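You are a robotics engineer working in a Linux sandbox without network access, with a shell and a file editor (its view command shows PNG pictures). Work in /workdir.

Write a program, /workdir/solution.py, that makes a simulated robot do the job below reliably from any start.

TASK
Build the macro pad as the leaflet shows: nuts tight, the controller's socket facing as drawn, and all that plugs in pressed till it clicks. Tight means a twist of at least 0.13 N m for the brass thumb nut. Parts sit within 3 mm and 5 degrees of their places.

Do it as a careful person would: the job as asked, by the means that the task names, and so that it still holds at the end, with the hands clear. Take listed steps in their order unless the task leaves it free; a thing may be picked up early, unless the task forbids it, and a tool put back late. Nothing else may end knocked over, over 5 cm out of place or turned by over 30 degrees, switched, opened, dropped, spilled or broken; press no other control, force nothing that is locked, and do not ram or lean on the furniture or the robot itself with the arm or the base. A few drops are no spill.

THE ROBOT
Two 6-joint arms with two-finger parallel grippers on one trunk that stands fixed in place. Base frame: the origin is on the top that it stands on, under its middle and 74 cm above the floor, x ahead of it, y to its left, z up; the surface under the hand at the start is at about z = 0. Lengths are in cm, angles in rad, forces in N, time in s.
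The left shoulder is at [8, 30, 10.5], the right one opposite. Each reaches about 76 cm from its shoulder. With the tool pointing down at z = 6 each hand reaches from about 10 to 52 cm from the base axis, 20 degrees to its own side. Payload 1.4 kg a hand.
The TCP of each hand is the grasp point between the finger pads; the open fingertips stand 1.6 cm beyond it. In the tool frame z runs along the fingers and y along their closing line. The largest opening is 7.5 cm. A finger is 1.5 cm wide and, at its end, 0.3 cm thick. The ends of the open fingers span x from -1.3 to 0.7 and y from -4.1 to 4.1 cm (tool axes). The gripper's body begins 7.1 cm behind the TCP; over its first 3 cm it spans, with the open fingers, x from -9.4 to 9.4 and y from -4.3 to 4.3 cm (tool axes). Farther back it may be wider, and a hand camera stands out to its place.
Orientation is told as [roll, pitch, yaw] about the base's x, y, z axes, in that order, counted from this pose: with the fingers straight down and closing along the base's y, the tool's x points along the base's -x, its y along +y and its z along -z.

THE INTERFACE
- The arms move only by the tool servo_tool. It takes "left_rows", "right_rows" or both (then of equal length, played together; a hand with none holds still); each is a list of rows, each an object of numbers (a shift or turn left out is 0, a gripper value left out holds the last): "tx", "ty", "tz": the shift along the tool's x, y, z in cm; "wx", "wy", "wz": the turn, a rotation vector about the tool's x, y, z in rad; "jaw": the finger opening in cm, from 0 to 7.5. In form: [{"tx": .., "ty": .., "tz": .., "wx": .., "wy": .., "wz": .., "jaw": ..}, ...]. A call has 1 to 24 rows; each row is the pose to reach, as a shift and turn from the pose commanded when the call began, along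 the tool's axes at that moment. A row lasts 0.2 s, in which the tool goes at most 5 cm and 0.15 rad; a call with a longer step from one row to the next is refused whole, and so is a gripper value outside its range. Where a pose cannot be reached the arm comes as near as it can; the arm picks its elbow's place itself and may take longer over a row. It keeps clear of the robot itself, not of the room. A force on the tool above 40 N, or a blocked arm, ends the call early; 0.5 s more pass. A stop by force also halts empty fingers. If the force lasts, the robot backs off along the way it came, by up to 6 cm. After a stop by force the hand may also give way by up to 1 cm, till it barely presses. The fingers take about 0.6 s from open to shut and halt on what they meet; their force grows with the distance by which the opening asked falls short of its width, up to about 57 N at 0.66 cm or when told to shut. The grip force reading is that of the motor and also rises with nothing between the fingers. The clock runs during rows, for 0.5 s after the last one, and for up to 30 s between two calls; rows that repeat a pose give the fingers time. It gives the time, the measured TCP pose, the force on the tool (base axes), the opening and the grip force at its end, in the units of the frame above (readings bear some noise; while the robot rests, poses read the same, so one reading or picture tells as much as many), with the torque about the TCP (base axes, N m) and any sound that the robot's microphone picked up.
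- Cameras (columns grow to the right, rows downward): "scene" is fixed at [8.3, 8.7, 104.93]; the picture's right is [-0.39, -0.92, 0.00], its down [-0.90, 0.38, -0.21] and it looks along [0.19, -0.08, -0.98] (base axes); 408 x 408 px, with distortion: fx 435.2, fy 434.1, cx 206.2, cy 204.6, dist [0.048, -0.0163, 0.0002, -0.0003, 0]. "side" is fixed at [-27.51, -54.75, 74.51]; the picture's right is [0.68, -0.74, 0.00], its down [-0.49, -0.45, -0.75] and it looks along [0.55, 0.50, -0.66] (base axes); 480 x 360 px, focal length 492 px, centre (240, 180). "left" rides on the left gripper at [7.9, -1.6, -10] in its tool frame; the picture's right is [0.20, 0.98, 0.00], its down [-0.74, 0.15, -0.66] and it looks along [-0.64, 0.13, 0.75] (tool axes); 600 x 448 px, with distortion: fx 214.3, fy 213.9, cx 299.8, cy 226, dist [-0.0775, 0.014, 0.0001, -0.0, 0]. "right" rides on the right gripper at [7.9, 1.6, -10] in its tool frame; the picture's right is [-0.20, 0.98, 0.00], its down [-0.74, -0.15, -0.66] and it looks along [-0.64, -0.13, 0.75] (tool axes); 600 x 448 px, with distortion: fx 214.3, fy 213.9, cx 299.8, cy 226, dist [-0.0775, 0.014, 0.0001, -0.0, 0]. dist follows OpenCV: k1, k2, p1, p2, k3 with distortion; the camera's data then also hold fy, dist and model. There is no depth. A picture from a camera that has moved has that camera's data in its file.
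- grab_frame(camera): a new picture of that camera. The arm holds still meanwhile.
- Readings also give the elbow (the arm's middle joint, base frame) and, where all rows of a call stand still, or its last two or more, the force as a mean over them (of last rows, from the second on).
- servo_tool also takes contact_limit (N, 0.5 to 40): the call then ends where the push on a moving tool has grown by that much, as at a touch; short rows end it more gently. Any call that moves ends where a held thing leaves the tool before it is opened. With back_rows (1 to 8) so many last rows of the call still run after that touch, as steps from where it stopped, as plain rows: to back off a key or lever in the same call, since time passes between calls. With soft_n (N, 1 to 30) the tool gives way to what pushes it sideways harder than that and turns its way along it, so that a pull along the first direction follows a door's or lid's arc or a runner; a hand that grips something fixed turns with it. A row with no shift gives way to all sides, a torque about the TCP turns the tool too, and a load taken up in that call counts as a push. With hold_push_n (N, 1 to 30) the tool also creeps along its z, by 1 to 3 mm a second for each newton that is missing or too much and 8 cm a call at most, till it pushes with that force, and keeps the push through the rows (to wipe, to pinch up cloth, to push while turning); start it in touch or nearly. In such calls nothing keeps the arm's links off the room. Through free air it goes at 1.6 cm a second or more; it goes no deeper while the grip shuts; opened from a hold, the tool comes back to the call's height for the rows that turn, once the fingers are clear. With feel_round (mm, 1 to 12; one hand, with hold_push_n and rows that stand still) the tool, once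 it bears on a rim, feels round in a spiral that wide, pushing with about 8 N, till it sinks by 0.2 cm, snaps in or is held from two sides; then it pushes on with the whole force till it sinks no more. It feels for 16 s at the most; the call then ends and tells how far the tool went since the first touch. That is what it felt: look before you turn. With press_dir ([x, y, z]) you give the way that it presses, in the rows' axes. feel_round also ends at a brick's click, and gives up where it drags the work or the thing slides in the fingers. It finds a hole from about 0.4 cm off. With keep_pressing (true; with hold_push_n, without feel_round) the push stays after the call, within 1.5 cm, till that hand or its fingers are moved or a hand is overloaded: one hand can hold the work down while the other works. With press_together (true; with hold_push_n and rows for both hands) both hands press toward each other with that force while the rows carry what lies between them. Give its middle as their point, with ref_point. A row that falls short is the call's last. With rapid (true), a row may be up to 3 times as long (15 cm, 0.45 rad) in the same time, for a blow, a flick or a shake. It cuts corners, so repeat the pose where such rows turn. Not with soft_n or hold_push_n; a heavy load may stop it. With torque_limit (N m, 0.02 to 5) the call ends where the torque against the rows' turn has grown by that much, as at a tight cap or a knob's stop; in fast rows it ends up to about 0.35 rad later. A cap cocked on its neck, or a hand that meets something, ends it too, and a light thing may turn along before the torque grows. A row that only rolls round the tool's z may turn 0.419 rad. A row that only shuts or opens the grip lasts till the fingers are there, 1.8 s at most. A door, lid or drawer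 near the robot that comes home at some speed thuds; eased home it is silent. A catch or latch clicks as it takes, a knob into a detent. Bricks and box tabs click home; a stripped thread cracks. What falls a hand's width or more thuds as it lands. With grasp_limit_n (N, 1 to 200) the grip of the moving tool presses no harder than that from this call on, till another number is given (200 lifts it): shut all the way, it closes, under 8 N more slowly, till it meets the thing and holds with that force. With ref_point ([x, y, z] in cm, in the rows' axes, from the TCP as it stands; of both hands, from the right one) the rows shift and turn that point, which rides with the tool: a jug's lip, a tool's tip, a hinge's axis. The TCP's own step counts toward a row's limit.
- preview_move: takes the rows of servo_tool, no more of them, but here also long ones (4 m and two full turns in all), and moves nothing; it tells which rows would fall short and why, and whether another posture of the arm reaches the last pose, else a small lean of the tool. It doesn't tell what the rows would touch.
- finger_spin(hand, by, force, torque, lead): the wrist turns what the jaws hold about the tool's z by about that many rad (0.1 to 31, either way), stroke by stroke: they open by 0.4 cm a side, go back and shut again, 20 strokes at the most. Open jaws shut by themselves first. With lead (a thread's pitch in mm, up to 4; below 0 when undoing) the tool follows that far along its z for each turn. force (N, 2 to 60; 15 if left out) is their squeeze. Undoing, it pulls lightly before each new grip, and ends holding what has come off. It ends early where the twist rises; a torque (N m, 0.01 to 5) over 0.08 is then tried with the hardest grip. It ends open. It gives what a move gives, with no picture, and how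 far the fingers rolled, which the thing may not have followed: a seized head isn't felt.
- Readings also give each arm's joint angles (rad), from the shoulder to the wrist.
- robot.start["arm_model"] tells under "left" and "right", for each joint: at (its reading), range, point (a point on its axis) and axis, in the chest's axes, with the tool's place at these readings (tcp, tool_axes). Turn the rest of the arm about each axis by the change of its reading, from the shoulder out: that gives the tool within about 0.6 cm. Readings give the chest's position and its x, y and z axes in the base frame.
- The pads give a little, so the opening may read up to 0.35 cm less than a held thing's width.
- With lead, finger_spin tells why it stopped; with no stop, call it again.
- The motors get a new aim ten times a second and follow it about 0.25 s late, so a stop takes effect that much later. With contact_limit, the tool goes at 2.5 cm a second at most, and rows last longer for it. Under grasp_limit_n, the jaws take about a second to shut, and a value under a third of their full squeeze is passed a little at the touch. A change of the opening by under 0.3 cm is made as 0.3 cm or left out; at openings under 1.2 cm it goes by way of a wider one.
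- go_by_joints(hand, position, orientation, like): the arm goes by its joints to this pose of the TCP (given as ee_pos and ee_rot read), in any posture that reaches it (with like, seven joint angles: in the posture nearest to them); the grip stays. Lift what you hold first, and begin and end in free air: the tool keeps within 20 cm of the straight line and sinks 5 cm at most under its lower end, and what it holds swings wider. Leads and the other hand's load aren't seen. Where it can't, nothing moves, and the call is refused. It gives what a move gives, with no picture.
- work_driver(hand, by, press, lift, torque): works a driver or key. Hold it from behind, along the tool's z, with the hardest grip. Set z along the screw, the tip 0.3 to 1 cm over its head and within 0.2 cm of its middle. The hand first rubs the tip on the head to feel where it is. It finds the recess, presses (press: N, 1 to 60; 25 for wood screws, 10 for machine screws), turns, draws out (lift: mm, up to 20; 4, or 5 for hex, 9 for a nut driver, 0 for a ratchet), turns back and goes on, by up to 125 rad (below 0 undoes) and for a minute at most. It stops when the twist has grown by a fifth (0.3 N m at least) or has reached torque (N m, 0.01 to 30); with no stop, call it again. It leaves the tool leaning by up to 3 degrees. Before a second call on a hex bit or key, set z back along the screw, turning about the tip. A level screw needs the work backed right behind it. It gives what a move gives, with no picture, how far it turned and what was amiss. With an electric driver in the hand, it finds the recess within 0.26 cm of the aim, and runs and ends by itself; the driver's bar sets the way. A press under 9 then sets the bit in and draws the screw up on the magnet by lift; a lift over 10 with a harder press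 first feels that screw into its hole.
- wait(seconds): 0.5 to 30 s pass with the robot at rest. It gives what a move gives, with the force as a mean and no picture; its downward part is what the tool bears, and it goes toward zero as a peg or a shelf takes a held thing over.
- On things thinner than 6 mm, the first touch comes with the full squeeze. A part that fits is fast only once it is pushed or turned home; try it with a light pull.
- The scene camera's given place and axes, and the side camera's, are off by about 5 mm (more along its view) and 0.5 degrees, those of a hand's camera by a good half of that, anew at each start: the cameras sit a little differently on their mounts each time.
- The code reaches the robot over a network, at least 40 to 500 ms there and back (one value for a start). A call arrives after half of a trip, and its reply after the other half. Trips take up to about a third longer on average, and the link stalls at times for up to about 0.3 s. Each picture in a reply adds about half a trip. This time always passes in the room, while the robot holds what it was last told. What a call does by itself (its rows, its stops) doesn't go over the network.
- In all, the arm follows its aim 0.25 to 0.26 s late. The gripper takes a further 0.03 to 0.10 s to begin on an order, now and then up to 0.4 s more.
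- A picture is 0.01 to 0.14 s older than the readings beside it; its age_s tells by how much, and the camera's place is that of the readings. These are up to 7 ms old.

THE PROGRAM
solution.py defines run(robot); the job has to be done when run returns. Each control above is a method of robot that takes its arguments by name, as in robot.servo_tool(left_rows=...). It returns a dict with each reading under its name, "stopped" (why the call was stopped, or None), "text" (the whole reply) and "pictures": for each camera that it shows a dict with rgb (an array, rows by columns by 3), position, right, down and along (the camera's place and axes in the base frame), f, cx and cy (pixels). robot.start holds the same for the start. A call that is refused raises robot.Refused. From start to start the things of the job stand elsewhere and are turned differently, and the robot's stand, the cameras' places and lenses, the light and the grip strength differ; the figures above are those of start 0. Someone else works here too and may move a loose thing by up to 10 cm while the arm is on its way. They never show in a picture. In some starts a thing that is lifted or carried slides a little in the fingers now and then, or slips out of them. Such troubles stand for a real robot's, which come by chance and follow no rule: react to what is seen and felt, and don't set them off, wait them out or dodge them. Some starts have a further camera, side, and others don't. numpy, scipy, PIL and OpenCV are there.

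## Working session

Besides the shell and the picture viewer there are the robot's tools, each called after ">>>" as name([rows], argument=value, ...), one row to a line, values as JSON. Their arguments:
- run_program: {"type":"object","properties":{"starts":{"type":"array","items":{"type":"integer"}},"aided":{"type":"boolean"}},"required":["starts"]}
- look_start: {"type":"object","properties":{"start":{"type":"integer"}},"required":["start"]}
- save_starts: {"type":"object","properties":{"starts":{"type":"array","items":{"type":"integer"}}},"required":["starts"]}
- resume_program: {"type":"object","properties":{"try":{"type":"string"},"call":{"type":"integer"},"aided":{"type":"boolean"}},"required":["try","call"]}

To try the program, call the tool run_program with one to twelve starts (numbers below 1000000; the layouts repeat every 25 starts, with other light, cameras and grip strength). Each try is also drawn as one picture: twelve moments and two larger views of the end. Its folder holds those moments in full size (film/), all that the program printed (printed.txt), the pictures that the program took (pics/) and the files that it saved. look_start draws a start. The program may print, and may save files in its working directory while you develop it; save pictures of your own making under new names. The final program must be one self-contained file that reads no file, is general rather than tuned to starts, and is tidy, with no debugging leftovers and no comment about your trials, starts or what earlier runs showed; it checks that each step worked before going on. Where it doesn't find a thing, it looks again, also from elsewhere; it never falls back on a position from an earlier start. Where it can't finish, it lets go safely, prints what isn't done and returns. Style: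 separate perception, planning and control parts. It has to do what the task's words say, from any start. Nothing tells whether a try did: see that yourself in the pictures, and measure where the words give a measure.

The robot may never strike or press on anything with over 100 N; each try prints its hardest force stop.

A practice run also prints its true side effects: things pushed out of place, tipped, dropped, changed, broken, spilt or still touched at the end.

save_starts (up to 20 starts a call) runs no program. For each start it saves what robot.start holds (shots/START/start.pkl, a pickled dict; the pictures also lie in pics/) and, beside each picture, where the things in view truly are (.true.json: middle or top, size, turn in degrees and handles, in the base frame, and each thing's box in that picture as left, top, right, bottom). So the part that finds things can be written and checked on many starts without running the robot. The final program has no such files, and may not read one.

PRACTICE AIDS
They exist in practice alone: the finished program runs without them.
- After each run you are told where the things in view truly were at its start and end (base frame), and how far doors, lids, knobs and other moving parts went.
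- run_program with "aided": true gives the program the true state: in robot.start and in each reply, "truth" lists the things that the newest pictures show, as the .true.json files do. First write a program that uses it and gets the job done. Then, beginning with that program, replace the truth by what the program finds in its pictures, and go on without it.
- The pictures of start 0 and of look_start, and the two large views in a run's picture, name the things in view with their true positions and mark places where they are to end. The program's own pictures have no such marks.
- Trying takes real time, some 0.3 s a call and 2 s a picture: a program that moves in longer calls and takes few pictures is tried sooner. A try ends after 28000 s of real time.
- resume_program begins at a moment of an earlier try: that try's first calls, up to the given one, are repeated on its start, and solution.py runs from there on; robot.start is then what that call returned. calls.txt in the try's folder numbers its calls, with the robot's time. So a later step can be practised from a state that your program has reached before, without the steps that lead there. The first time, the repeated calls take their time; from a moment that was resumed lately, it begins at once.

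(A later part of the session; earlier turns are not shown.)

```bash
cd /workdir && cat src/70_job.py; sed -n 246,280p src/55_grasps.py
```

```text
# ================================================================ control: the job

TOUCH, FIRM = 4.0, 9.0               # N with which a part is set on its seat, and worked into its mouth
SINK = 0.5                           # how far below a seat's rim the hand aims, to rest on it as lightly
PLUG_FORCES = (14.0, 22.0, 30.0)
SPIN_JAW, NUT_TIPS = 1.4, 2.6        # the fingers' opening for running a nut down, and their ends' height meanwhile
SNUG, TIGHT = 0.08, 0.21             # N m
ATTEMPTS = 5


class Fitter:
    """Feels a small part that an arm holds into its seat."""

    def __init__(self, handler, arm, seat, target):
        self.handler, self.arm, self.seat, self.target = handler, arm, seat, target
        self.pad, self.clicks = handler.scene.pad, arm.clicks
        self.heights = []         # at which the part has come to rest on the rim
        self.lowered = 0.0        # how much lower in the hand it has turned out to be
        self.screwed = False

    def offset(self):
        """Where the part is from its seat, in the pad's axes."""
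        return carry(inverse(self.pad), (self.arm.hand @ self.arm.held)[:3, 3]) - self.seat.place

    def hand_at(self, across, height, yaw):
        return self.pad @ shifted(*across, height) @ self.target @ flat_pose(yaw=yaw) @ inverse(self.arm.held)

    def clicked(self):
        return self.arm.clicks > self.clicks

    def depth(self):
        """How far the part is below the rim."""
        return max(self.seat.rim, np.median(self.heights)) - self.offset()[2]

    def sunk(self):
        return self.clicked() or self.depth() > min(0.6 * self.seat.drop, 0.28)

    def touch_rim(self, across, yaw, errors):
        """Sets the part down a little beside its seat, where its height is known, and so finds how it lies in the hand.

        The errors of height that were found like this before tell whether it is the rim that it stands on.
        False if it stands on something much higher.
        """
        arm, seat = self.arm, self.seat
        clear = PAD_TOP + 0.7 - seat.place[2]
        self.handler.travel(arm, self.hand_at(across, clear, yaw))
        self.pad = see_pad(self.handler.scene, self.handler.look(arm))
        arm.settle(self.hand_at(across, clear - 0.5, yaw), 0.12, 7.0)
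        arm.follow([self.hand_at(across, seat.rim + 0.3, yaw)], stride=0.7)
        arm.press(TOUCH)
        self.pad = see_pad(self.handler.scene, self.handler.look(arm))
        error, usual = self.offset()[2] - seat.rim + self.lowered, np.median(errors[-7:])
        errors.append(error)
        lower = (error if abs(error - usual) < 0.19 else usual) - self.lowered
        ray = arm.held[:3, 3] - arm.body.camera_in_hand()[:3, 3]
        arm.held = shifted(*ray * lower / ray[2]) @ arm.held
        self.heights, self.lowered = [seat.rim], self.lowered + lower
        return error < usual + 0.35

    def work_in(self):
        """Coaxes a part that has caught in its seat's mouth to sink."""
        if self.seat.part is KNOB:
            self.arm.nudge(list(disc(0.45, 0)[::3]) + [(0, 0, 0)])
        elif self.depth() > 0.07:
            self.arm.press(FIRM, twist=0.07)
            if not self.sunk():
                self.arm.press(TOUCH)

    def seek(self, search, hops):
        """Hops about the seat till the part sinks into it; False if it does not."""
        arm, lift = self.arm, 0.4 + min(self.seat.drop, 0.6)
        aim, lags = np.zeros(2), []      # how far the hand's aim has been shifted, and how the part stood from that
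        for _ in range(hops):
            if self.sunk():
                break
            search.missed(self.offset()[:2])
            lags.append(self.offset()[:2] - aim)
            shift = search.best() - np.mean(lags[1:][-3:] or lags, 0) - aim
            aim, across = aim + shift, self.pad[:2, :2] @ shift
            arm.nudge([(0, 0, SINK + lift)] + [(*across, z) for z in (SINK + lift, SINK + lift - 0.1, SINK, SINK / 2, 0, 0)])
            if -0.3 < self.depth() < 0.07:
                self.heights.append(self.offset()[2])
            if not self.sunk():
                self.work_in()
        return self.sunk()

    def press(self):
        """Presses ever harder till there is a click, and eases off."""
        for force in PLUG_FORCES:
            if not self.clicked():
                self.arm.press(force)
        self.arm.press(2)

    def press_home(self):
        """Presses the part till it clicks, and lets it go; False, with the part in the hand again, if it does not click.

        A part that is askew in the fingers jams or pops out again, so then it is pressed on its top.
        """
        arm, part, grasp, frame = self.arm, self.seat.part, self.arm.grasp, levelled(self.arm.hand @ self.arm.held, 0)
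        self.press()
        self.handler.let_go(arm)
        if not self.clicked():
            frame = shifted(z=self.seat.place[2] + self.seat.rim - self.seat.drop) @ frame
            above = tool_pose(carry(frame, [0, 0, part.top + FINGERTIP + 0.4]), yaw_of(frame) + grasp.yaw)
            arm.set_jaw(0.6)
            arm.settle(above, 0.08, tries=4)
            self.press()
            arm.follow([shifted(z=0.6) @ above])
        if not self.clicked():
            arm.thing, arm.held, self.lowered = part, self.handler.close_on(arm, part, frame, grasp, part.top + 0.3), 0.0
        return self.clicked()

    def screw_on(self):
        """Gives a nut its first turn, and lets it go."""
        low, _ = self.handler.planner.stroke(self.arm.body, self.seat, self.pad)
        self.arm.press(TOUCH)
        self.arm.twirl(self.arm.hand[:3, 3], low, None, 0.14, hold_push_n=TOUCH)
        self.screwed = True
        self.handler.let_go(self.arm)
        return True


def see_pad(scene, view, strictly=False):
    """The pad's frame as a view shows it; strictly, None unless the view shows it well."""
    pad, good = scene.pad_in(view)
    if pad is None:
        raise Trouble("the pad is not where it was")
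    return pad if good or not strictly else None


class Builder:
    """The leaflet's steps."""

    def __init__(self, robot):
        self.handler = Handler(robot)
        self.scene, self.planner = self.handler.scene, self.handler.planner
        self.finds = collections.defaultdict(list)      # layer: how far from their places its seats were found
        self.errors = {arm: [0.08, 0.08] for arm in self.handler.arms}      # how far off the heights of the parts in its hand were
        self.filled = set()                             # seats

    def steps(self):
        steps = [("look round", self.handler.survey, ()), ("set up the base", self.set_up_base, ())]
        steps += [(f"lay the {plate.name}", self.lay, (plate,)) for plate in LAYERS[1:]]
        steps.append(("look for the small parts", self.take_stock, ()))
        for which, seat in zip(("first", "second"), NUT_SEATS):
            steps += [(f"start the {which} nut", self.insert, (seat,)), (f"tighten the {which} nut", self.tighten, (seat,))]
        return steps + [(f"plug in the {seat.part.name}", self.insert, (seat,)) for seat in PLUG_SEATS]

    def pad(self):
        self.handler.locate(self.scene.top)
        return self.scene.pad

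    def set_up_base(self):
        """Leaves the base where it stands if the hands can work there, and moves it if not.

        Before that, with no pad in a leaning hand's way yet, the small parts are brought out of cramped places.
        """
        for part in PARTS:
            self.attempt(self.handler.bring_out, (part,))
        self.handler.recover()
        for _ in range(4):
            base = self.handler.uncover(BASE)
            move = self.planner.resiting(base)
            if move is None:
                return self.scene.note_top(BASE, base, self.planner.pad_on(base))
            self.handler.put_aside(BASE, move)
        raise Trouble("there is no place for the base")

    def take_stock(self):
        self.scene.take_stock(self.handler.tour(self.handler.look))

    def look_past(self, arm, target):
        """The pad's frame, seen from beside it, since the plate in the hand would hide it."""
        hand = self.scene.pad @ target @ inverse(arm.held)
        for spot in self.planner.viewpoints(arm.body, self.handler.lens, arm.opening, arm.thing, arm.held, hand)[:3]:
            self.handler.travel(arm, spot)
            pad = see_pad(self.scene, self.handler.look(arm), strictly=True)
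            if pad is not None:
                return pad
        self.scene.lose(self.scene.top, self.scene.marks[self.scene.top].frame)
        raise Trouble("the pad is not to be seen past the plate")

    def is_threaded(self, arm):
        """Whether a view shows both holes of the plate in the hand below the posts' tops."""
        view = self.handler.look(arm)
        holes = carry(view.hand @ arm.held, [(u, 0, -arm.thing.thickness) for u in (-POST_U, POST_U)])
        return view.shows_load and holes[:, 2].max() < POST_TOP - 0.35

    def thread(self, arm, target, across):
        """Lowers the plate in the hand over the posts; gives the pad's frame, or None if the plate stays on top of them."""
        plate, pad = arm.thing, self.look_past(arm, target)
        hand = pad @ shifted(*across, POST_TOP - LAYER_TOP[plate] + plate.thickness) @ target @ inverse(arm.held)
        arm.follow([raised(arm.body, hand, 7.5), shifted(z=1.0) @ hand], stride=2.0)
        arm.settle(shifted(z=0.6) @ hand, 0.12, 9.0)
        arm.follow([shifted(z=-SINK) @ hand], stride=0.4)
        for turn in (1, -1):
            if arm.hand[2, 3] > hand[2, 3] - 0.25:
                arm.nudge(spiral(0.18, 0.45, 3 * turn) + np.clip(hand - arm.hand, -0.3, 0.3)[:3, 3] * [0.7, 0.7, 0])
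        if arm.hand[2, 3] < hand[2, 3] - 0.15:
            arm.nudge([(0, 0, -0.2), (0, 0, -0.4)])
            for _ in range(2):
                if self.is_threaded(arm):
                    return pad
                arm.nudge(spiral(0.2, 0.5, 3) + np.clip(hand - arm.hand, -0.3, 0.3)[:3, 3] * [0.7, 0.7, 0])
        lowest = carry(arm.hand @ arm.held, plate.corners)[:, 2].min()
        arm.follow([shifted(z=PAD_TOP + 1.0 - lowest) @ arm.hand], stride=1.0)
        return None

    def lower(self, plate):
        """Fetches a plate and lets it down over the posts; False if it is not seen to lie flat there."""
        arm, target = self.handler.fetch(plate, self.planner.stack_landings(plate, self.pad()))
        for across in ((0, 0), (0, 0), (0.2, 0), (-0.2, 0), (0, 0.2), (0, -0.2)):
            pad = self.thread(arm, target, across)
            if pad is not None or norm(turn_vector(arm.grasp.hand @ arm.held)) > 0.2:
                break
        if pad is None:
            raise Trouble(f"the {plate.name} does not go over the posts")
        tips = carry(arm.hand, fingertips(arm.opening))[:, 2].min()
        room = min(tips - LAYER_TOP[self.scene.top], (arm.hand @ arm.held)[2, 3] - LAYER_TOP[plate]) - 0.1
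        if room > 0.15:
            arm.follow([shifted(z=-room) @ arm.hand], stride=0.5)
        self.scene.last_seen[plate] = pad @ target
        self.handler.let_go(arm)
        return self.scene.note_laid(plate, pad @ target, pad, self.handler.look(arm))

    def lay(self, plate):
        pad, frame = self.pad(), self.handler.locate(plate)
        home = turned_like(plate, pad @ shifted(z=LAYER_TOP[plate]), frame)
        if lies_at(frame, home):
            self.scene.note_top(plate, frame, pad)
        elif not self.lower(plate):
            raise Trouble(f"the {plate.name} does not lie flat on the stack")

    def insert(self, seat):
        """Brings a part into the mouth of its seat, and presses it home or starts it on its thread."""
        if seat in self.filled:
            return
        arm, target = self.handler.fetch(seat.part, self.planner.seat_landings(seat, self.pad()))
        fitter, finds = Fitter(self.handler, arm, seat, target), self.finds[seat.layer]
        middle, aside = np.sum(finds + [(0, 0)], 0) / (len(finds) + 1), 0.22 if seat.part is CONTROLLER else 0.35
        try:
            for side, yaw in ((1, 0.0), (-1, 0.035), (1, -0.035), (-1, 0.0)):
                if fitter.touch_rim(middle + [0, aside * side], yaw, self.errors[arm]) and fitter.seek(SeatSearch(middle), 14):
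                    found = fitter.offset()[:2]
                    if fitter.screw_on() if seat.part is NUT else fitter.press_home():
                        return finds.append(found)
            raise Trouble(f"the {seat.part.name} does not go into its seat")
        finally:
            if fitter.clicked() or fitter.screwed:
                self.filled.add(seat)
                arm.thing = None

    def reach_nut(self, arm, seat, yaw):
        """Sets the open fingers round a nut on its post; gives the grasp point's place."""
        tips = [seat.place[0], 0, NUT_TIPS + FINGERTIP]
        self.handler.travel(arm, tool_pose(carry(self.scene.pad, tips) + 2.2 * UP, yaw), NUT_OPENING)
        place = carry(see_pad(self.scene, self.handler.look(arm)), tips)
        arm.settle(tool_pose(place + 1.7 * UP, yaw), 0.15)
        arm.follow([tool_pose(place, yaw)], stride=0.7)
        return place

    def tighten(self, seat):
        """Runs a nut down in quick strokes, then pulls it tight in slow ones with the hardest grip."""
        pad = self.pad()
        arm = min(self.handler.arms, key=lambda arm: min(self.planner.approaches(arm.body, seat, pad), default=(math.inf,))[0]
                  + 0.02 * distance(arm.hand, pad))
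        low, high = self.planner.stroke(arm.body, seat, pad)
        self.handler.park(arm.other)
        snug, pulls = False, 0
        for stroke in range(int(75 / (high - low))):
            if stroke % 6 == 0:
                place = self.reach_nut(arm, seat, high)
            arm.settle(tool_pose(place, high), tries=2)
            if snug:
                arm.set_jaw(0)
                snug = arm.twirl(arm.hand[:3, 3], high - 1.1, None, 0.05, torque_limit=TIGHT)
                pulls = pulls + 1 if snug else 0
            else:
                snug = arm.twirl(place, low, SPIN_JAW, 0.36, rapid=True, torque_limit=SNUG)
            arm.set_jaw(NUT_OPENING)
            if pulls == 2:
                return arm.follow([shifted(z=2.5) @ arm.hand])
            arm.twirl(place, high, None, 0.36, rapid=True)
        raise Trouble("the nut does not get tight")

    def attempt(self, step, arguments):
        """Does a step, clearing up and trying again after a trouble; gives the last trouble if it never works."""
        trouble = None
        for _ in range(ATTEMPTS):
            try:
                self.handler.recover()
                step(*arguments)
                return None
            except Trouble as latest:
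                trouble = latest
        return trouble

    def withdraw(self):
        for arm in self.handler.arms:
            self.handler.park(arm)


def run(robot):
    builder = Builder(robot)
    steps = builder.steps()
    for index, (name, step, arguments) in enumerate(steps):
        trouble = builder.attempt(step, arguments)
        if trouble:
            print(f"Could not {name}: {trouble}.")
            print("Not done:", "; ".join(name for name, _, _ in steps[index:]))
            break
    else:
        print("The macro pad is built.")
    trouble = builder.attempt(builder.withdraw, ())
    if trouble:
        print(f"Could not withdraw the hands: {trouble}.")

    def stroke(self, body, seat, pad):
        """The least and the greatest yaw between which a hand can turn a nut."""
        place = carry(pad, seat.place + [0, 0, 0.5 + FINGERTIP])
        away = place[:2] - body.chain.foot
        yaws = math.atan2(away[1], away[0]) + np.arange(-1.95, 2.0, 0.15)
        easy = [self.strain(body, tool_pose(place, yaw), NUT_OPENING) < 1.4 for yaw in yaws]
        runs = [[yaw for yaw, _ in run] for good, run in itertools.groupby(zip(yaws, easy), lambda pair: pair[1]) if good]
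        run = max(runs, key=len, default=[0.0])
        spare = max(run[-1] - run[0] - 2.9, 0) / 2
        return run[0] + spare, run[-1] - spare

    def approaches(self, body, seat, pad):
        """The yaws on the pad at which a hand can serve a seat, each with its cost."""
        if seat.part is NUT:
            low, high = self.stroke(body, seat, pad)
            return [(4 / (high - low) - 1.3, high - yaw_of(pad))] if high - low > 1.4 else []
        tips = seat.place + [0, 0, FITTING[seat.part][0] + FINGERTIP]
        costs = [(self.strain(body, pad @ tool_pose(tips, yaw), 3.5), yaw) for yaw in FITTING[seat.part][1]]
        return [(cost + 0.3 * (yaw != 0), yaw) for cost, yaw in costs if cost < math.inf]

    def seat_landings(self, seat, pad):
        """A small part's poses in its seat, in the pad's frame."""
        approaches, turns = {body: self.approaches(body, seat, pad) for body in self.bodies}, seat.part.turns

        def landings(body, grasp):
            return [(cost, flat_pose(*seat.place, yaw - grasp.yaw)) for cost, yaw in approaches[body]
                    if grasp.fitting and (turns == 0 or abs(wrapped(yaw - grasp.yaw, 2 * math.pi / turns)) < 0.1)]
        return landings

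    def crowds(self, pad):
        """Whether a pad that stands here is where a hand has to lean out to take a part from beside its arm's foot."""
        offsets = [(frame, frame[:2, 3] - body.chain.foot) for thing, frame in self.scene.things() if thing in PARTS for body in self.bodies]
        return any(over(BASE, pad, frame[:3, 3] + np.r_[9 * unit(away), 0], 7.5)[0] for frame, away in offsets if norm(away) < CRAMPED - 1.2)
```

```bash
cd /workdir && cat lg.sh; ./lg.sh 046_start3 0 280 200 | cut -c1-230 | head -150
```

```text
#!/bin/bash
# lg.sh run from_call to_call [width] [exclude regex]
awk -v a=$2 -v b=$3 '{c=substr($2,2)+0; if (c>=a && c<=b) print}' runs/$1/log.txt | grep -vE "${5:-zzzz}" | sed -e 's/np.float64//g; s/  */ /g; s/\[ /[/g; s/ \]/]/g; s/true-bel/tb/; s/the commanded pose is now the measured one//; s/.\(_run_module_as_main\|_run_code\|<module>\|attempt\).,//g' | cut -c1-${4:-200}
 0.0 c0 ===== 0 look round (real 0 s, cpu 0)
 74.1 c35 tour 18 views
 74.1 c35 table -55.0 20 leaflet 49.0
 74.1 c35 plates top [39.45 5.56 1.49] y90 t0.1 n8; swit [23.9 5.26 1.52] y-88 t0.3 n6; circ [16.36 -30.23 0.16] y96 t0.1 n11; spac [42.03 -41.51 0.99] y94 t14.5 n6; cork [39.44 -18.02 1.4] y90 t0.1 n
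 74.1 c35 finds red keycap 0.99 [32. 13.]; green keycap 0.97 [33. 8.]; green switch 0.96 [28. -38.]; knob 0.95 [28. -10.]; yellow keycap 0.95 [30. -16.]; yellow switch 0.94 [33. -45.]; blue switch 0.9
 74.1 c35 ===== 1 set up the base (real 108 s, cpu 14)
 74.1 c35 take base [12.05 -12.38 0.88] y161 t0.3 right cost 0.2 yaw 0 at [0. 0. 0.7] pitch 0 fit=True touch=True
 92.3 c37 confirm [0.01 0. -0.08 -0.46 -0.48 -0.05] tb [0.26 -0.02 0.09] dy0 tilt0 []
 105.1 c48 in hand ok 65/69 [-0.04 0.02 -0.05 0.27 0.12 -0.11] tb [0.22 0.13 0.03] dy-0 tilt1
 105.1 c48 taken w5.59 gf51.9 F[-0.7, -0.5, -6.4] held [0.04 0.02 -0.17 -0.27 0.12 0.11] tb [0.23 0.11 0.01] dy-0 tilt1
 105.1 c48 put base [18. -13. 0.89] y131 t0.0
 115.1 c55 put [17.93 -13. 0.89] y130 t0.0 tb [0.27 -0. 0.] dy-0 tilt0
 115.1 c55 ===== 2 lay the cork sheet (real 162 s, cpu 17)
 115.1 c55 take cork sheet [39.44 -18.02 1.41] y90 t0.1 right cost 0.2 yaw 0 at [0. 0. 0.96] pitch 0 fit=True touch=False
 121.0 c57 confirm [0.14 0.03 0.02 -0.21 0.26 -0.04] tb [0.19 -0.11 -0.03] dy-0 tilt0 []
 135.6 c70 in hand ok 98/102 [0.05 0.04 0.01 -0. -0.06 0.12] tb [0.22 -0.05 -0.07] dy0 tilt0
 135.6 c70 taken w5.54 gf14.7 F[-1.5, -0.7, -0.4] held [-0.12 0.04 -0.02 0. -0.06 -0.12] tb [0.2 -0.05 -0.06] dy0 tilt0
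 141.2 c72 in hand ok 108/108 [0.01 -0. 0.46 0. -1.3 -0.08] tb [0.17 -0.03 -0.01] dy-0 tilt2
 141.2 c72 pad 95/95 good=True [0.01 -0.01 -0.01 -0.01]
 145.1 c73 ! ['stopped in row 6 (right hand): the held thing left the tool; ']
 145.1 c73 TROUBLE the cork sheet has slipped ['lay', 'lower', 'thread', 'follow', 'play']
 145.1 c73 held [18.26 -12.89 4.26] y-50 t0.3 tb [-1.76 -1.11 -2.26] dy0 tilt39 w2.58 gf0.0 F[0.6, 0.8, 1.2]
 147.8 c76 search cork sheet 1 views: [15.77 -13.95 0.15] y-49 t32.8 tb [0.69 -0.08 1.84] dy-1 tilt39
 147.8 c77 permits False right cost 8.7 yaw 180 lean [0. 0.] right hand would fall short: row 17, 18, 19 (row 17: the arm would meet the robot's body; short by 2.5 cm and 0.0 rad; no clear posture rea
 147.8 c77 take cork sheet [15.77 -13.95 0.15] y-49 t32.8 right cost 9.3 yaw 180 at [-1.6 0. 3.82] pitch 0 fit=True touch=True
 159.4 c79 ! ["right hand out of reach, approached as far as the arm can: row 4 (row 4: the arm would meet the robot's body; short by 0.3 cm and 0.017 rad)"]
 160.4 c81 confirm NO tb [0.69 -0.08 1.84] dy-1 tilt39 []
 160.4 c81 search cork sheet 1 views: [16.26 -14.02 1.9] y-50 t39.3 tb [0.19 -0.02 0.08] dy-0 tilt39
 160.4 c81 take cork sheet [16.26 -14.02 1.9] y-50 t39.3 right cost 6.8 yaw 180 at [0. 0. 2.11] pitch 0 fit=True touch=True
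 164.6 c82 ! ["right hand out of reach, approached as far as the arm can: row 2 (row 2: the arm would meet the robot's body; short by 1.1 cm and 0.052 rad)"]
 165.7 c83 ! ["right hand out of reach, approached as far as the arm can: row 1 (row 1: the arm would meet the robot's body; short by 1.0 cm and 0.052 rad)"]
 166.8 c84 ! ["right hand out of reach, approached as far as the arm can: row 1 (row 1: the arm would meet the robot's body; short by 2.1 cm and 0.122 rad)"]
 167.8 c85 ! ["right hand out of reach, approached as far as the arm can: row 1 (row 1: the arm would meet the robot's body; short by 2.2 cm and 0.122 rad)"]
 167.8 c86 confirm [0.03 0.01 0. 0.47 -0.23 -0.05] tb [0.16 -0. 0.07] dy0 tilt39 []
 167.8 c87 preview right hand would fall short: row 1, 2, 3 (row 1: the arm would meet the robot's body; short by 3.7 cm and 0.14 rad; no clear posture reaches the last pose from here; it does with th
 167.8 c87 take cork sheet [16.29 -14.05 1.92] y-50 t39.7 right cost 7.2 yaw 180 at [-1.6 0. 2.13] pitch 0 fit=True touch=True
 172.4 c88 ! ["right hand out of reach, approached as far as the arm can: row 2 (row 2: the arm would meet the robot's body; short by 0.3 cm and 0.07 rad)"]
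 173.4 c89 ! ["right hand out of reach, approached as far as the arm can: row 1 (row 1: the arm would meet the robot's body; short by 0.3 cm and 0.07 rad)"]
 174.5 c90 ! ["right hand out of reach, approached as far as the arm can: row 1 (row 1: the arm would meet the robot's body; short by 0.6 cm and 0.122 rad)"]
 174.5 c91 confirm [-0.01 -0. -0.02 -0.14 0.1 0.04] tb [0.16 -0. 0.08] dy-0 tilt39 []
 174.5 c92 preview right hand would fall short: row 1, 2 (row 1: the arm would meet the robot's body; short by 3.1 cm and 0.122 rad; no clear posture reaches the last pose from here; it does with the 
 174.5 c92 take cork sheet [16.29 -14.04 1.91] y-50 t39.6 right cost 7.8 yaw 180 at [-3.2 0. 2.14] pitch 0 fit=True touch=True
 178.9 c93 ! ["right hand out of reach, approached as far as the arm can: row 2 (row 2: the arm would meet the robot's body; short by 0.7 cm and 0.07 rad)"]
 179.9 c94 ! ["right hand out of reach, approached as far as the arm can: row 1 (row 1: the arm would meet the robot's body; short by 0.6 cm and 0.052 rad)"]
 181.0 c95 ! ["right hand out of reach, approached as far as the arm can: row 1 (row 1: the arm would meet the robot's body; short by 1.3 cm and 0.122 rad)"]
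 182.0 c96 ! ["right hand out of reach, approached as far as the arm can: row 1 (row 1: the arm would meet the robot's body; short by 1.2 cm and 0.122 rad)"]
 182.0 c97 confirm [-0.04 -0.01 -0.03 -0.32 0.17 0.21] tb [0.18 -0.03 0.1] dy-0 tilt39 []
 182.0 c98 preview right hand would fall short: row 1, 2, 3 (row 1: the arm would meet the robot's body; short by 3.4 cm and 0.122 rad; another posture of the arm reaches the last pose)
 182.0 c99 permits False right cost 8.2 yaw 180 lean [0. 0.] right hand would fall short: row 2, 3, 4, 5, 6, 7 (row 2: the arm would meet the robot's body; short by 1.3 cm and 0.052 rad; another postu
 182.0 c99 take cork sheet [16.28 -14.03 1.9] y-50 t39.5 right cost 7.9 yaw 180 at [1.6 0. 2.13] pitch 0 fit=True touch=True
 187.2 c101 confirm [0.03 -0.2 -0.07 -0.21 -0.07 0.39] tb [0.23 0.09 0.27] dy-0 tilt39 []
 187.2 c102 preview right hand would fall short: row 1, 2, 3 (row 1: the arm would meet the robot's body; short by 0.7 cm and 0.0 rad; no clear posture reaches the last pose from here; it does with th
 187.2 c103 permits False right cost 8.5 yaw 180 lean [0. 0.] right hand would fall short: row 6, 7 (row 6: the arm would meet the robot's body; short by 2.0 cm and 0.0 rad; another posture of the arm
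 187.2 c104 permits False right cost 8.8 yaw 180 lean [0. 0.] right hand would fall short: row 3, 4, 5, 6, 7 (row 3: the arm would meet the robot's body; short by 0.5 cm and 0.035 rad; no clear postur
 187.2 c104 take cork sheet [16.26 -14.01 1.9] y-50 t39.4 right cost 8.9 yaw 180 at [-1.39 -0. 2.22] pitch 11 fit=True touch=True
 193.1 c106 confirm [0.03 -0.11 -0.06 -0.06 -0.08 0.34] tb [0.2 0.01 0.2] dy-0 tilt39 []
 193.1 c107 preview right hand would fall short: row 2, 3 (row 2: the arm would meet the robot's body; short by 1.3 cm and 0.0 rad; no clear posture reaches the last pose from here; it does with the t
 193.1 c107 take cork sheet [16.26 -13.99 1.89] y-50 t39.4 right cost 8.9 yaw 180 at [-0.21 0. 2.21] pitch 11 fit=True touch=True
 197.9 c108 ! ["right hand out of reach, approached as far as the arm can: row 3 (row 3: the arm would meet the robot's body; short by 0.2 cm and 0.052 rad)"]
 198.9 c109 ! ["right hand out of reach, approached as far as the arm can: row 1 (row 1: the arm would meet the robot's body; short by 0.4 cm and 0.14 rad)"]
 199.9 c110 ! ["right hand out of reach, approached as far as the arm can: row 1 (row 1: the arm would meet the robot's body; short by 0.3 cm and 0.105 rad)"]
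 201.0 c111 ! ["right hand out of reach, approached as far as the arm can: row 1 (row 1: the arm would meet the robot's body; short by 0.3 cm and 0.105 rad)"]
 202.0 c112 ! ["right hand out of reach, approached as far as the arm can: row 1 (row 1: the arm would meet the robot's body; short by 0.3 cm and 0.105 rad)"]
 203.1 c113 ! ["right hand out of reach, approached as far as the arm can: row 1 (row 1: the arm would meet the robot's body; short by 0.3 cm and 0.105 rad)"]
 204.2 c114 ! ["right hand out of reach, approached as far as the arm can: row 1 (row 1: the arm would meet the robot's body; short by 0.4 cm and 0.105 rad)"]
 205.2 c115 ! ["right hand out of reach, approached as far as the arm can: row 1 (row 1: the arm would meet the robot's body; short by 0.3 cm and 0.105 rad)"]
 206.3 c116 ! ["right hand out of reach, approached as far as the arm can: row 1 (row 1: the arm would meet the robot's body; short by 0.3 cm and 0.105 rad)"]
 207.3 c117 ! ["right hand out of reach, approached as far as the arm can: row 1 (row 1: the arm would meet the robot's body; short by 0.3 cm and 0.105 rad)"]
 208.3 c118 ! ["right hand out of reach, approached as far as the arm can: row 1 (row 1: the arm would meet the robot's body; short by 0.3 cm and 0.105 rad)"]
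 209.4 c119 ! ["right hand out of reach, approached as far as the arm can: row 1 (row 1: the arm would meet the robot's body; short by 0.3 cm and 0.105 rad)"]
 210.5 c120 ! ["right hand out of reach, approached as far as the arm can: row 1 (row 1: the arm would meet the robot's body; short by 0.3 cm and 0.105 rad)"]
 210.5 c120 TROUBLE the arm did not get there ['lay', 'lower', 'fetch', 'take', 'follow']
 210.5 c120 take cork sheet [16.26 -13.99 1.89] y-50 t39.4 right cost 9.0 yaw 180 at [1.39 0. 2.21] pitch 11 fit=True touch=True
 214.1 c121 ! ["right hand out of reach, approached as far as the arm can: row 2 (row 2: the arm would meet the robot's body; short by 0.8 cm and 0.087 rad)"]
 215.2 c122 ! ["right hand out of reach, approached as far as the arm can: row 1 (row 1: the arm would meet the robot's body; short by 0.7 cm and 0.087 rad)"]
 216.2 c123 ! ["right hand out of reach, approached as far as the arm can: row 1 (row 1: the arm would meet the robot's body; short by 0.7 cm and 0.087 rad)"]
 217.3 c124 ! ["right hand out of reach, approached as far as the arm can: row 1 (row 1: the arm would meet the robot's body; short by 0.8 cm and 0.087 rad)"]
 218.3 c125 ! ["right hand out of reach, approached as far as the arm can: row 1 (row 1: the arm would meet the robot's body; short by 0.8 cm and 0.087 rad)"]
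 219.4 c126 ! ["right hand out of reach, approached as far as the arm can: row 1 (row 1: the arm would meet the robot's body; short by 0.8 cm and 0.087 rad)"]
 220.5 c127 ! ["right hand out of reach, approached as far as the arm can: row 1 (row 1: the arm would meet the robot's body; short by 0.8 cm and 0.087 rad)"]
 221.5 c128 ! ["right hand out of reach, approached as far as the arm can: row 1 (row 1: the arm would meet the robot's body; short by 0.7 cm and 0.087 rad)"]
 222.6 c129 ! ["right hand out of reach, approached as far as the arm can: row 1 (row 1: the arm would meet the robot's body; short by 0.7 cm and 0.087 rad)"]
 223.7 c130 ! ["right hand out of reach, approached as far as the arm can: row 1 (row 1: the arm would meet the robot's body; short by 0.8 cm and 0.087 rad)"]
 224.7 c131 ! ["right hand out of reach, approached as far as the arm can: row 1 (row 1: the arm would meet the robot's body; short by 0.8 cm and 0.087 rad)"]
 225.7 c132 ! ["right hand out of reach, approached as far as the arm can: row 1 (row 1: the arm would meet the robot's body; short by 0.8 cm and 0.087 rad)"]
 226.8 c133 ! ["right hand out of reach, approached as far as the arm can: row 1 (row 1: the arm would meet the robot's body; short by 0.8 cm and 0.087 rad)"]
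 226.8 c133 TROUBLE the arm did not get there ['lay', 'lower', 'fetch', 'take', 'follow']
 226.8 c134 permits True right cost 9.8 yaw 180 lean [0. 0.] 
 226.8 c134 take cork sheet [16.26 -13.99 1.89] y-50 t39.4 right cost 9.3 yaw 180 at [-2.99 -0. 2.23] pitch 11 fit=True touch=True
 231.6 c136 confirm [-0.02 0.01 0.01 0.13 0.15 -0.02] tb [0.21 -0.07 0.07] dy-0 tilt39 []
 231.6 c137 preview right hand would fall short: row 1 (row 1: the arm would meet the robot's body; short by 0.5 cm and 0.0 rad; another posture of the arm reaches the last pose)
 231.6 c138 permits True right cost 9.8 yaw 180 lean [0. 0.] 
 231.6 c139 permits True right cost 9.8 yaw 180 lean [0. 0.] 
 231.6 c139 take cork sheet [16.25 -13.98 1.9] y-50 t39.4 right cost 9.8 yaw 180 at [-4.39 -0. 2.26] pitch 23 fit=True touch=True
 237.8 c141 confirm [0.12 -0.02 -0.04 -0.47 -0.57 0.14] tb [0.11 0.04 0.13] dy0 tilt39 []
 244.3 c147 ! ["right hand out of reach, approached as far as the arm can: row 1 (row 1: the arm would meet the robot's body; short by 0.3 cm and 0.017 rad)"]
 249.0 c151 ! ['stopped in row 1 (right hand): the force on the tool passed its limit at 43 N (the readings are from after the stop); ']
 249.0 c151 TROUBLE stopped in row 1 (right hand): the force on the tool passed its limit at 43 N (the readings are from after the stop);  ['take', 'close_on', 'settle', 'follow', 'play']
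 249.0 c151 fingers [12.48 -12.29 3.72] y-36 t138.4 w6.78 gf0.0 F[0.9, -0.3, 0.6]
 250.5 c153 take cork sheet [16.26 -13.98 1.89] y-50 t39.4 right cost 10.1 yaw 180 at [-1.81 0. 2.22] pitch 11 fit=True touch=True
 255.5 c154 ! ["right hand out of reach, approached as far as the arm can: row 6 (row 6: the arm would meet the robot's body; short by 0.5 cm and 0.087 rad)"]
 256.6 c155 ! ["right hand out of reach, approached as far as the arm can: row 1 (row 1: the arm would meet the robot's body; short by 0.5 cm and 0.105 rad)"]
 257.6 c156 ! ["right hand out of reach, approached as far as the arm can: row 1 (row 1: the arm would meet the robot's body; short by 0.5 cm and 0.087 rad)"]
 258.6 c157 ! ["right hand out of reach, approached as far as the arm can: row 1 (row 1: the arm would meet the robot's body; short by 0.5 cm and 0.087 rad)"]
 259.7 c158 ! ["right hand out of reach, approached as far as the arm can: row 1 (row 1: the arm would meet the robot's body; short by 0.6 cm and 0.087 rad)"]
 260.7 c159 ! ["right hand out of reach, approached as far as the arm can: row 1 (row 1: the arm would meet the robot's body; short by 0.5 cm and 0.087 rad)"]
 261.8 c160 ! ["right hand out of reach, approached as far as the arm can: row 1 (row 1: the arm would meet the robot's body; short by 0.4 cm and 0.087 rad)"]
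 262.8 c161 ! ["right hand out of reach, approached as far as the arm can: row 1 (row 1: the arm would meet the robot's body; short by 0.5 cm and 0.087 rad)"]
 263.9 c162 ! ["right hand out of reach, approached as far as the arm can: row 1 (row 1: the arm would meet the robot's body; short by 0.6 cm and 0.087 rad)"]
 264.9 c163 ! ["right hand out of reach, approached as far as the arm can: row 1 (row 1: the arm would meet the robot's body; short by 0.5 cm and 0.087 rad)"]
 266.0 c164 ! ["right hand out of reach, approached as far as the arm can: row 1 (row 1: the arm would meet the robot's body; short by 0.5 cm and 0.087 rad)"]
 267.0 c165 ! ["right hand out of reach, approached as far as the arm can: row 1 (row 1: the arm would meet the robot's body; short by 0.5 cm and 0.087 rad)"]
 268.1 c166 ! ["right hand out of reach, approached as far as the arm can: row 1 (row 1: the arm would meet the robot's body; short by 0.5 cm and 0.087 rad)"]
 268.1 c166 TROUBLE the arm did not get there ['lay', 'lower', 'fetch', 'take', 'follow']
 268.1 c166 GAVE UP
 269.4 c167 ! ["right hand out of reach, approached as far as the arm can: row 2 (row 2: the arm would meet the robot's body; short by 1.4 cm and 0.105 rad)"]
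 270.5 c168 ! ["right hand out of reach, approached as far as the arm can: row 1 (row 1: the arm would meet the robot's body; short by 1.2 cm and 0.105 rad)"]
 271.5 c169 ! ["right hand out of reach, approached as far as the arm can: row 1 (row 1: the arm would meet the robot's body; short by 1.4 cm and 0.122 rad)"]
 272.5 c170 ! ["right hand out of reach, approached as far as the arm can: row 1 (row 1: the arm would meet the robot's body; short by 1.4 cm and 0.122 rad)"]
 273.6 c171 ! ["right hand out of reach, approached as far as the arm can: row 1 (row 1: the arm would meet the robot's body; short by 1.3 cm and 0.122 rad)"]
 278.9 c172 end real 403 s
```

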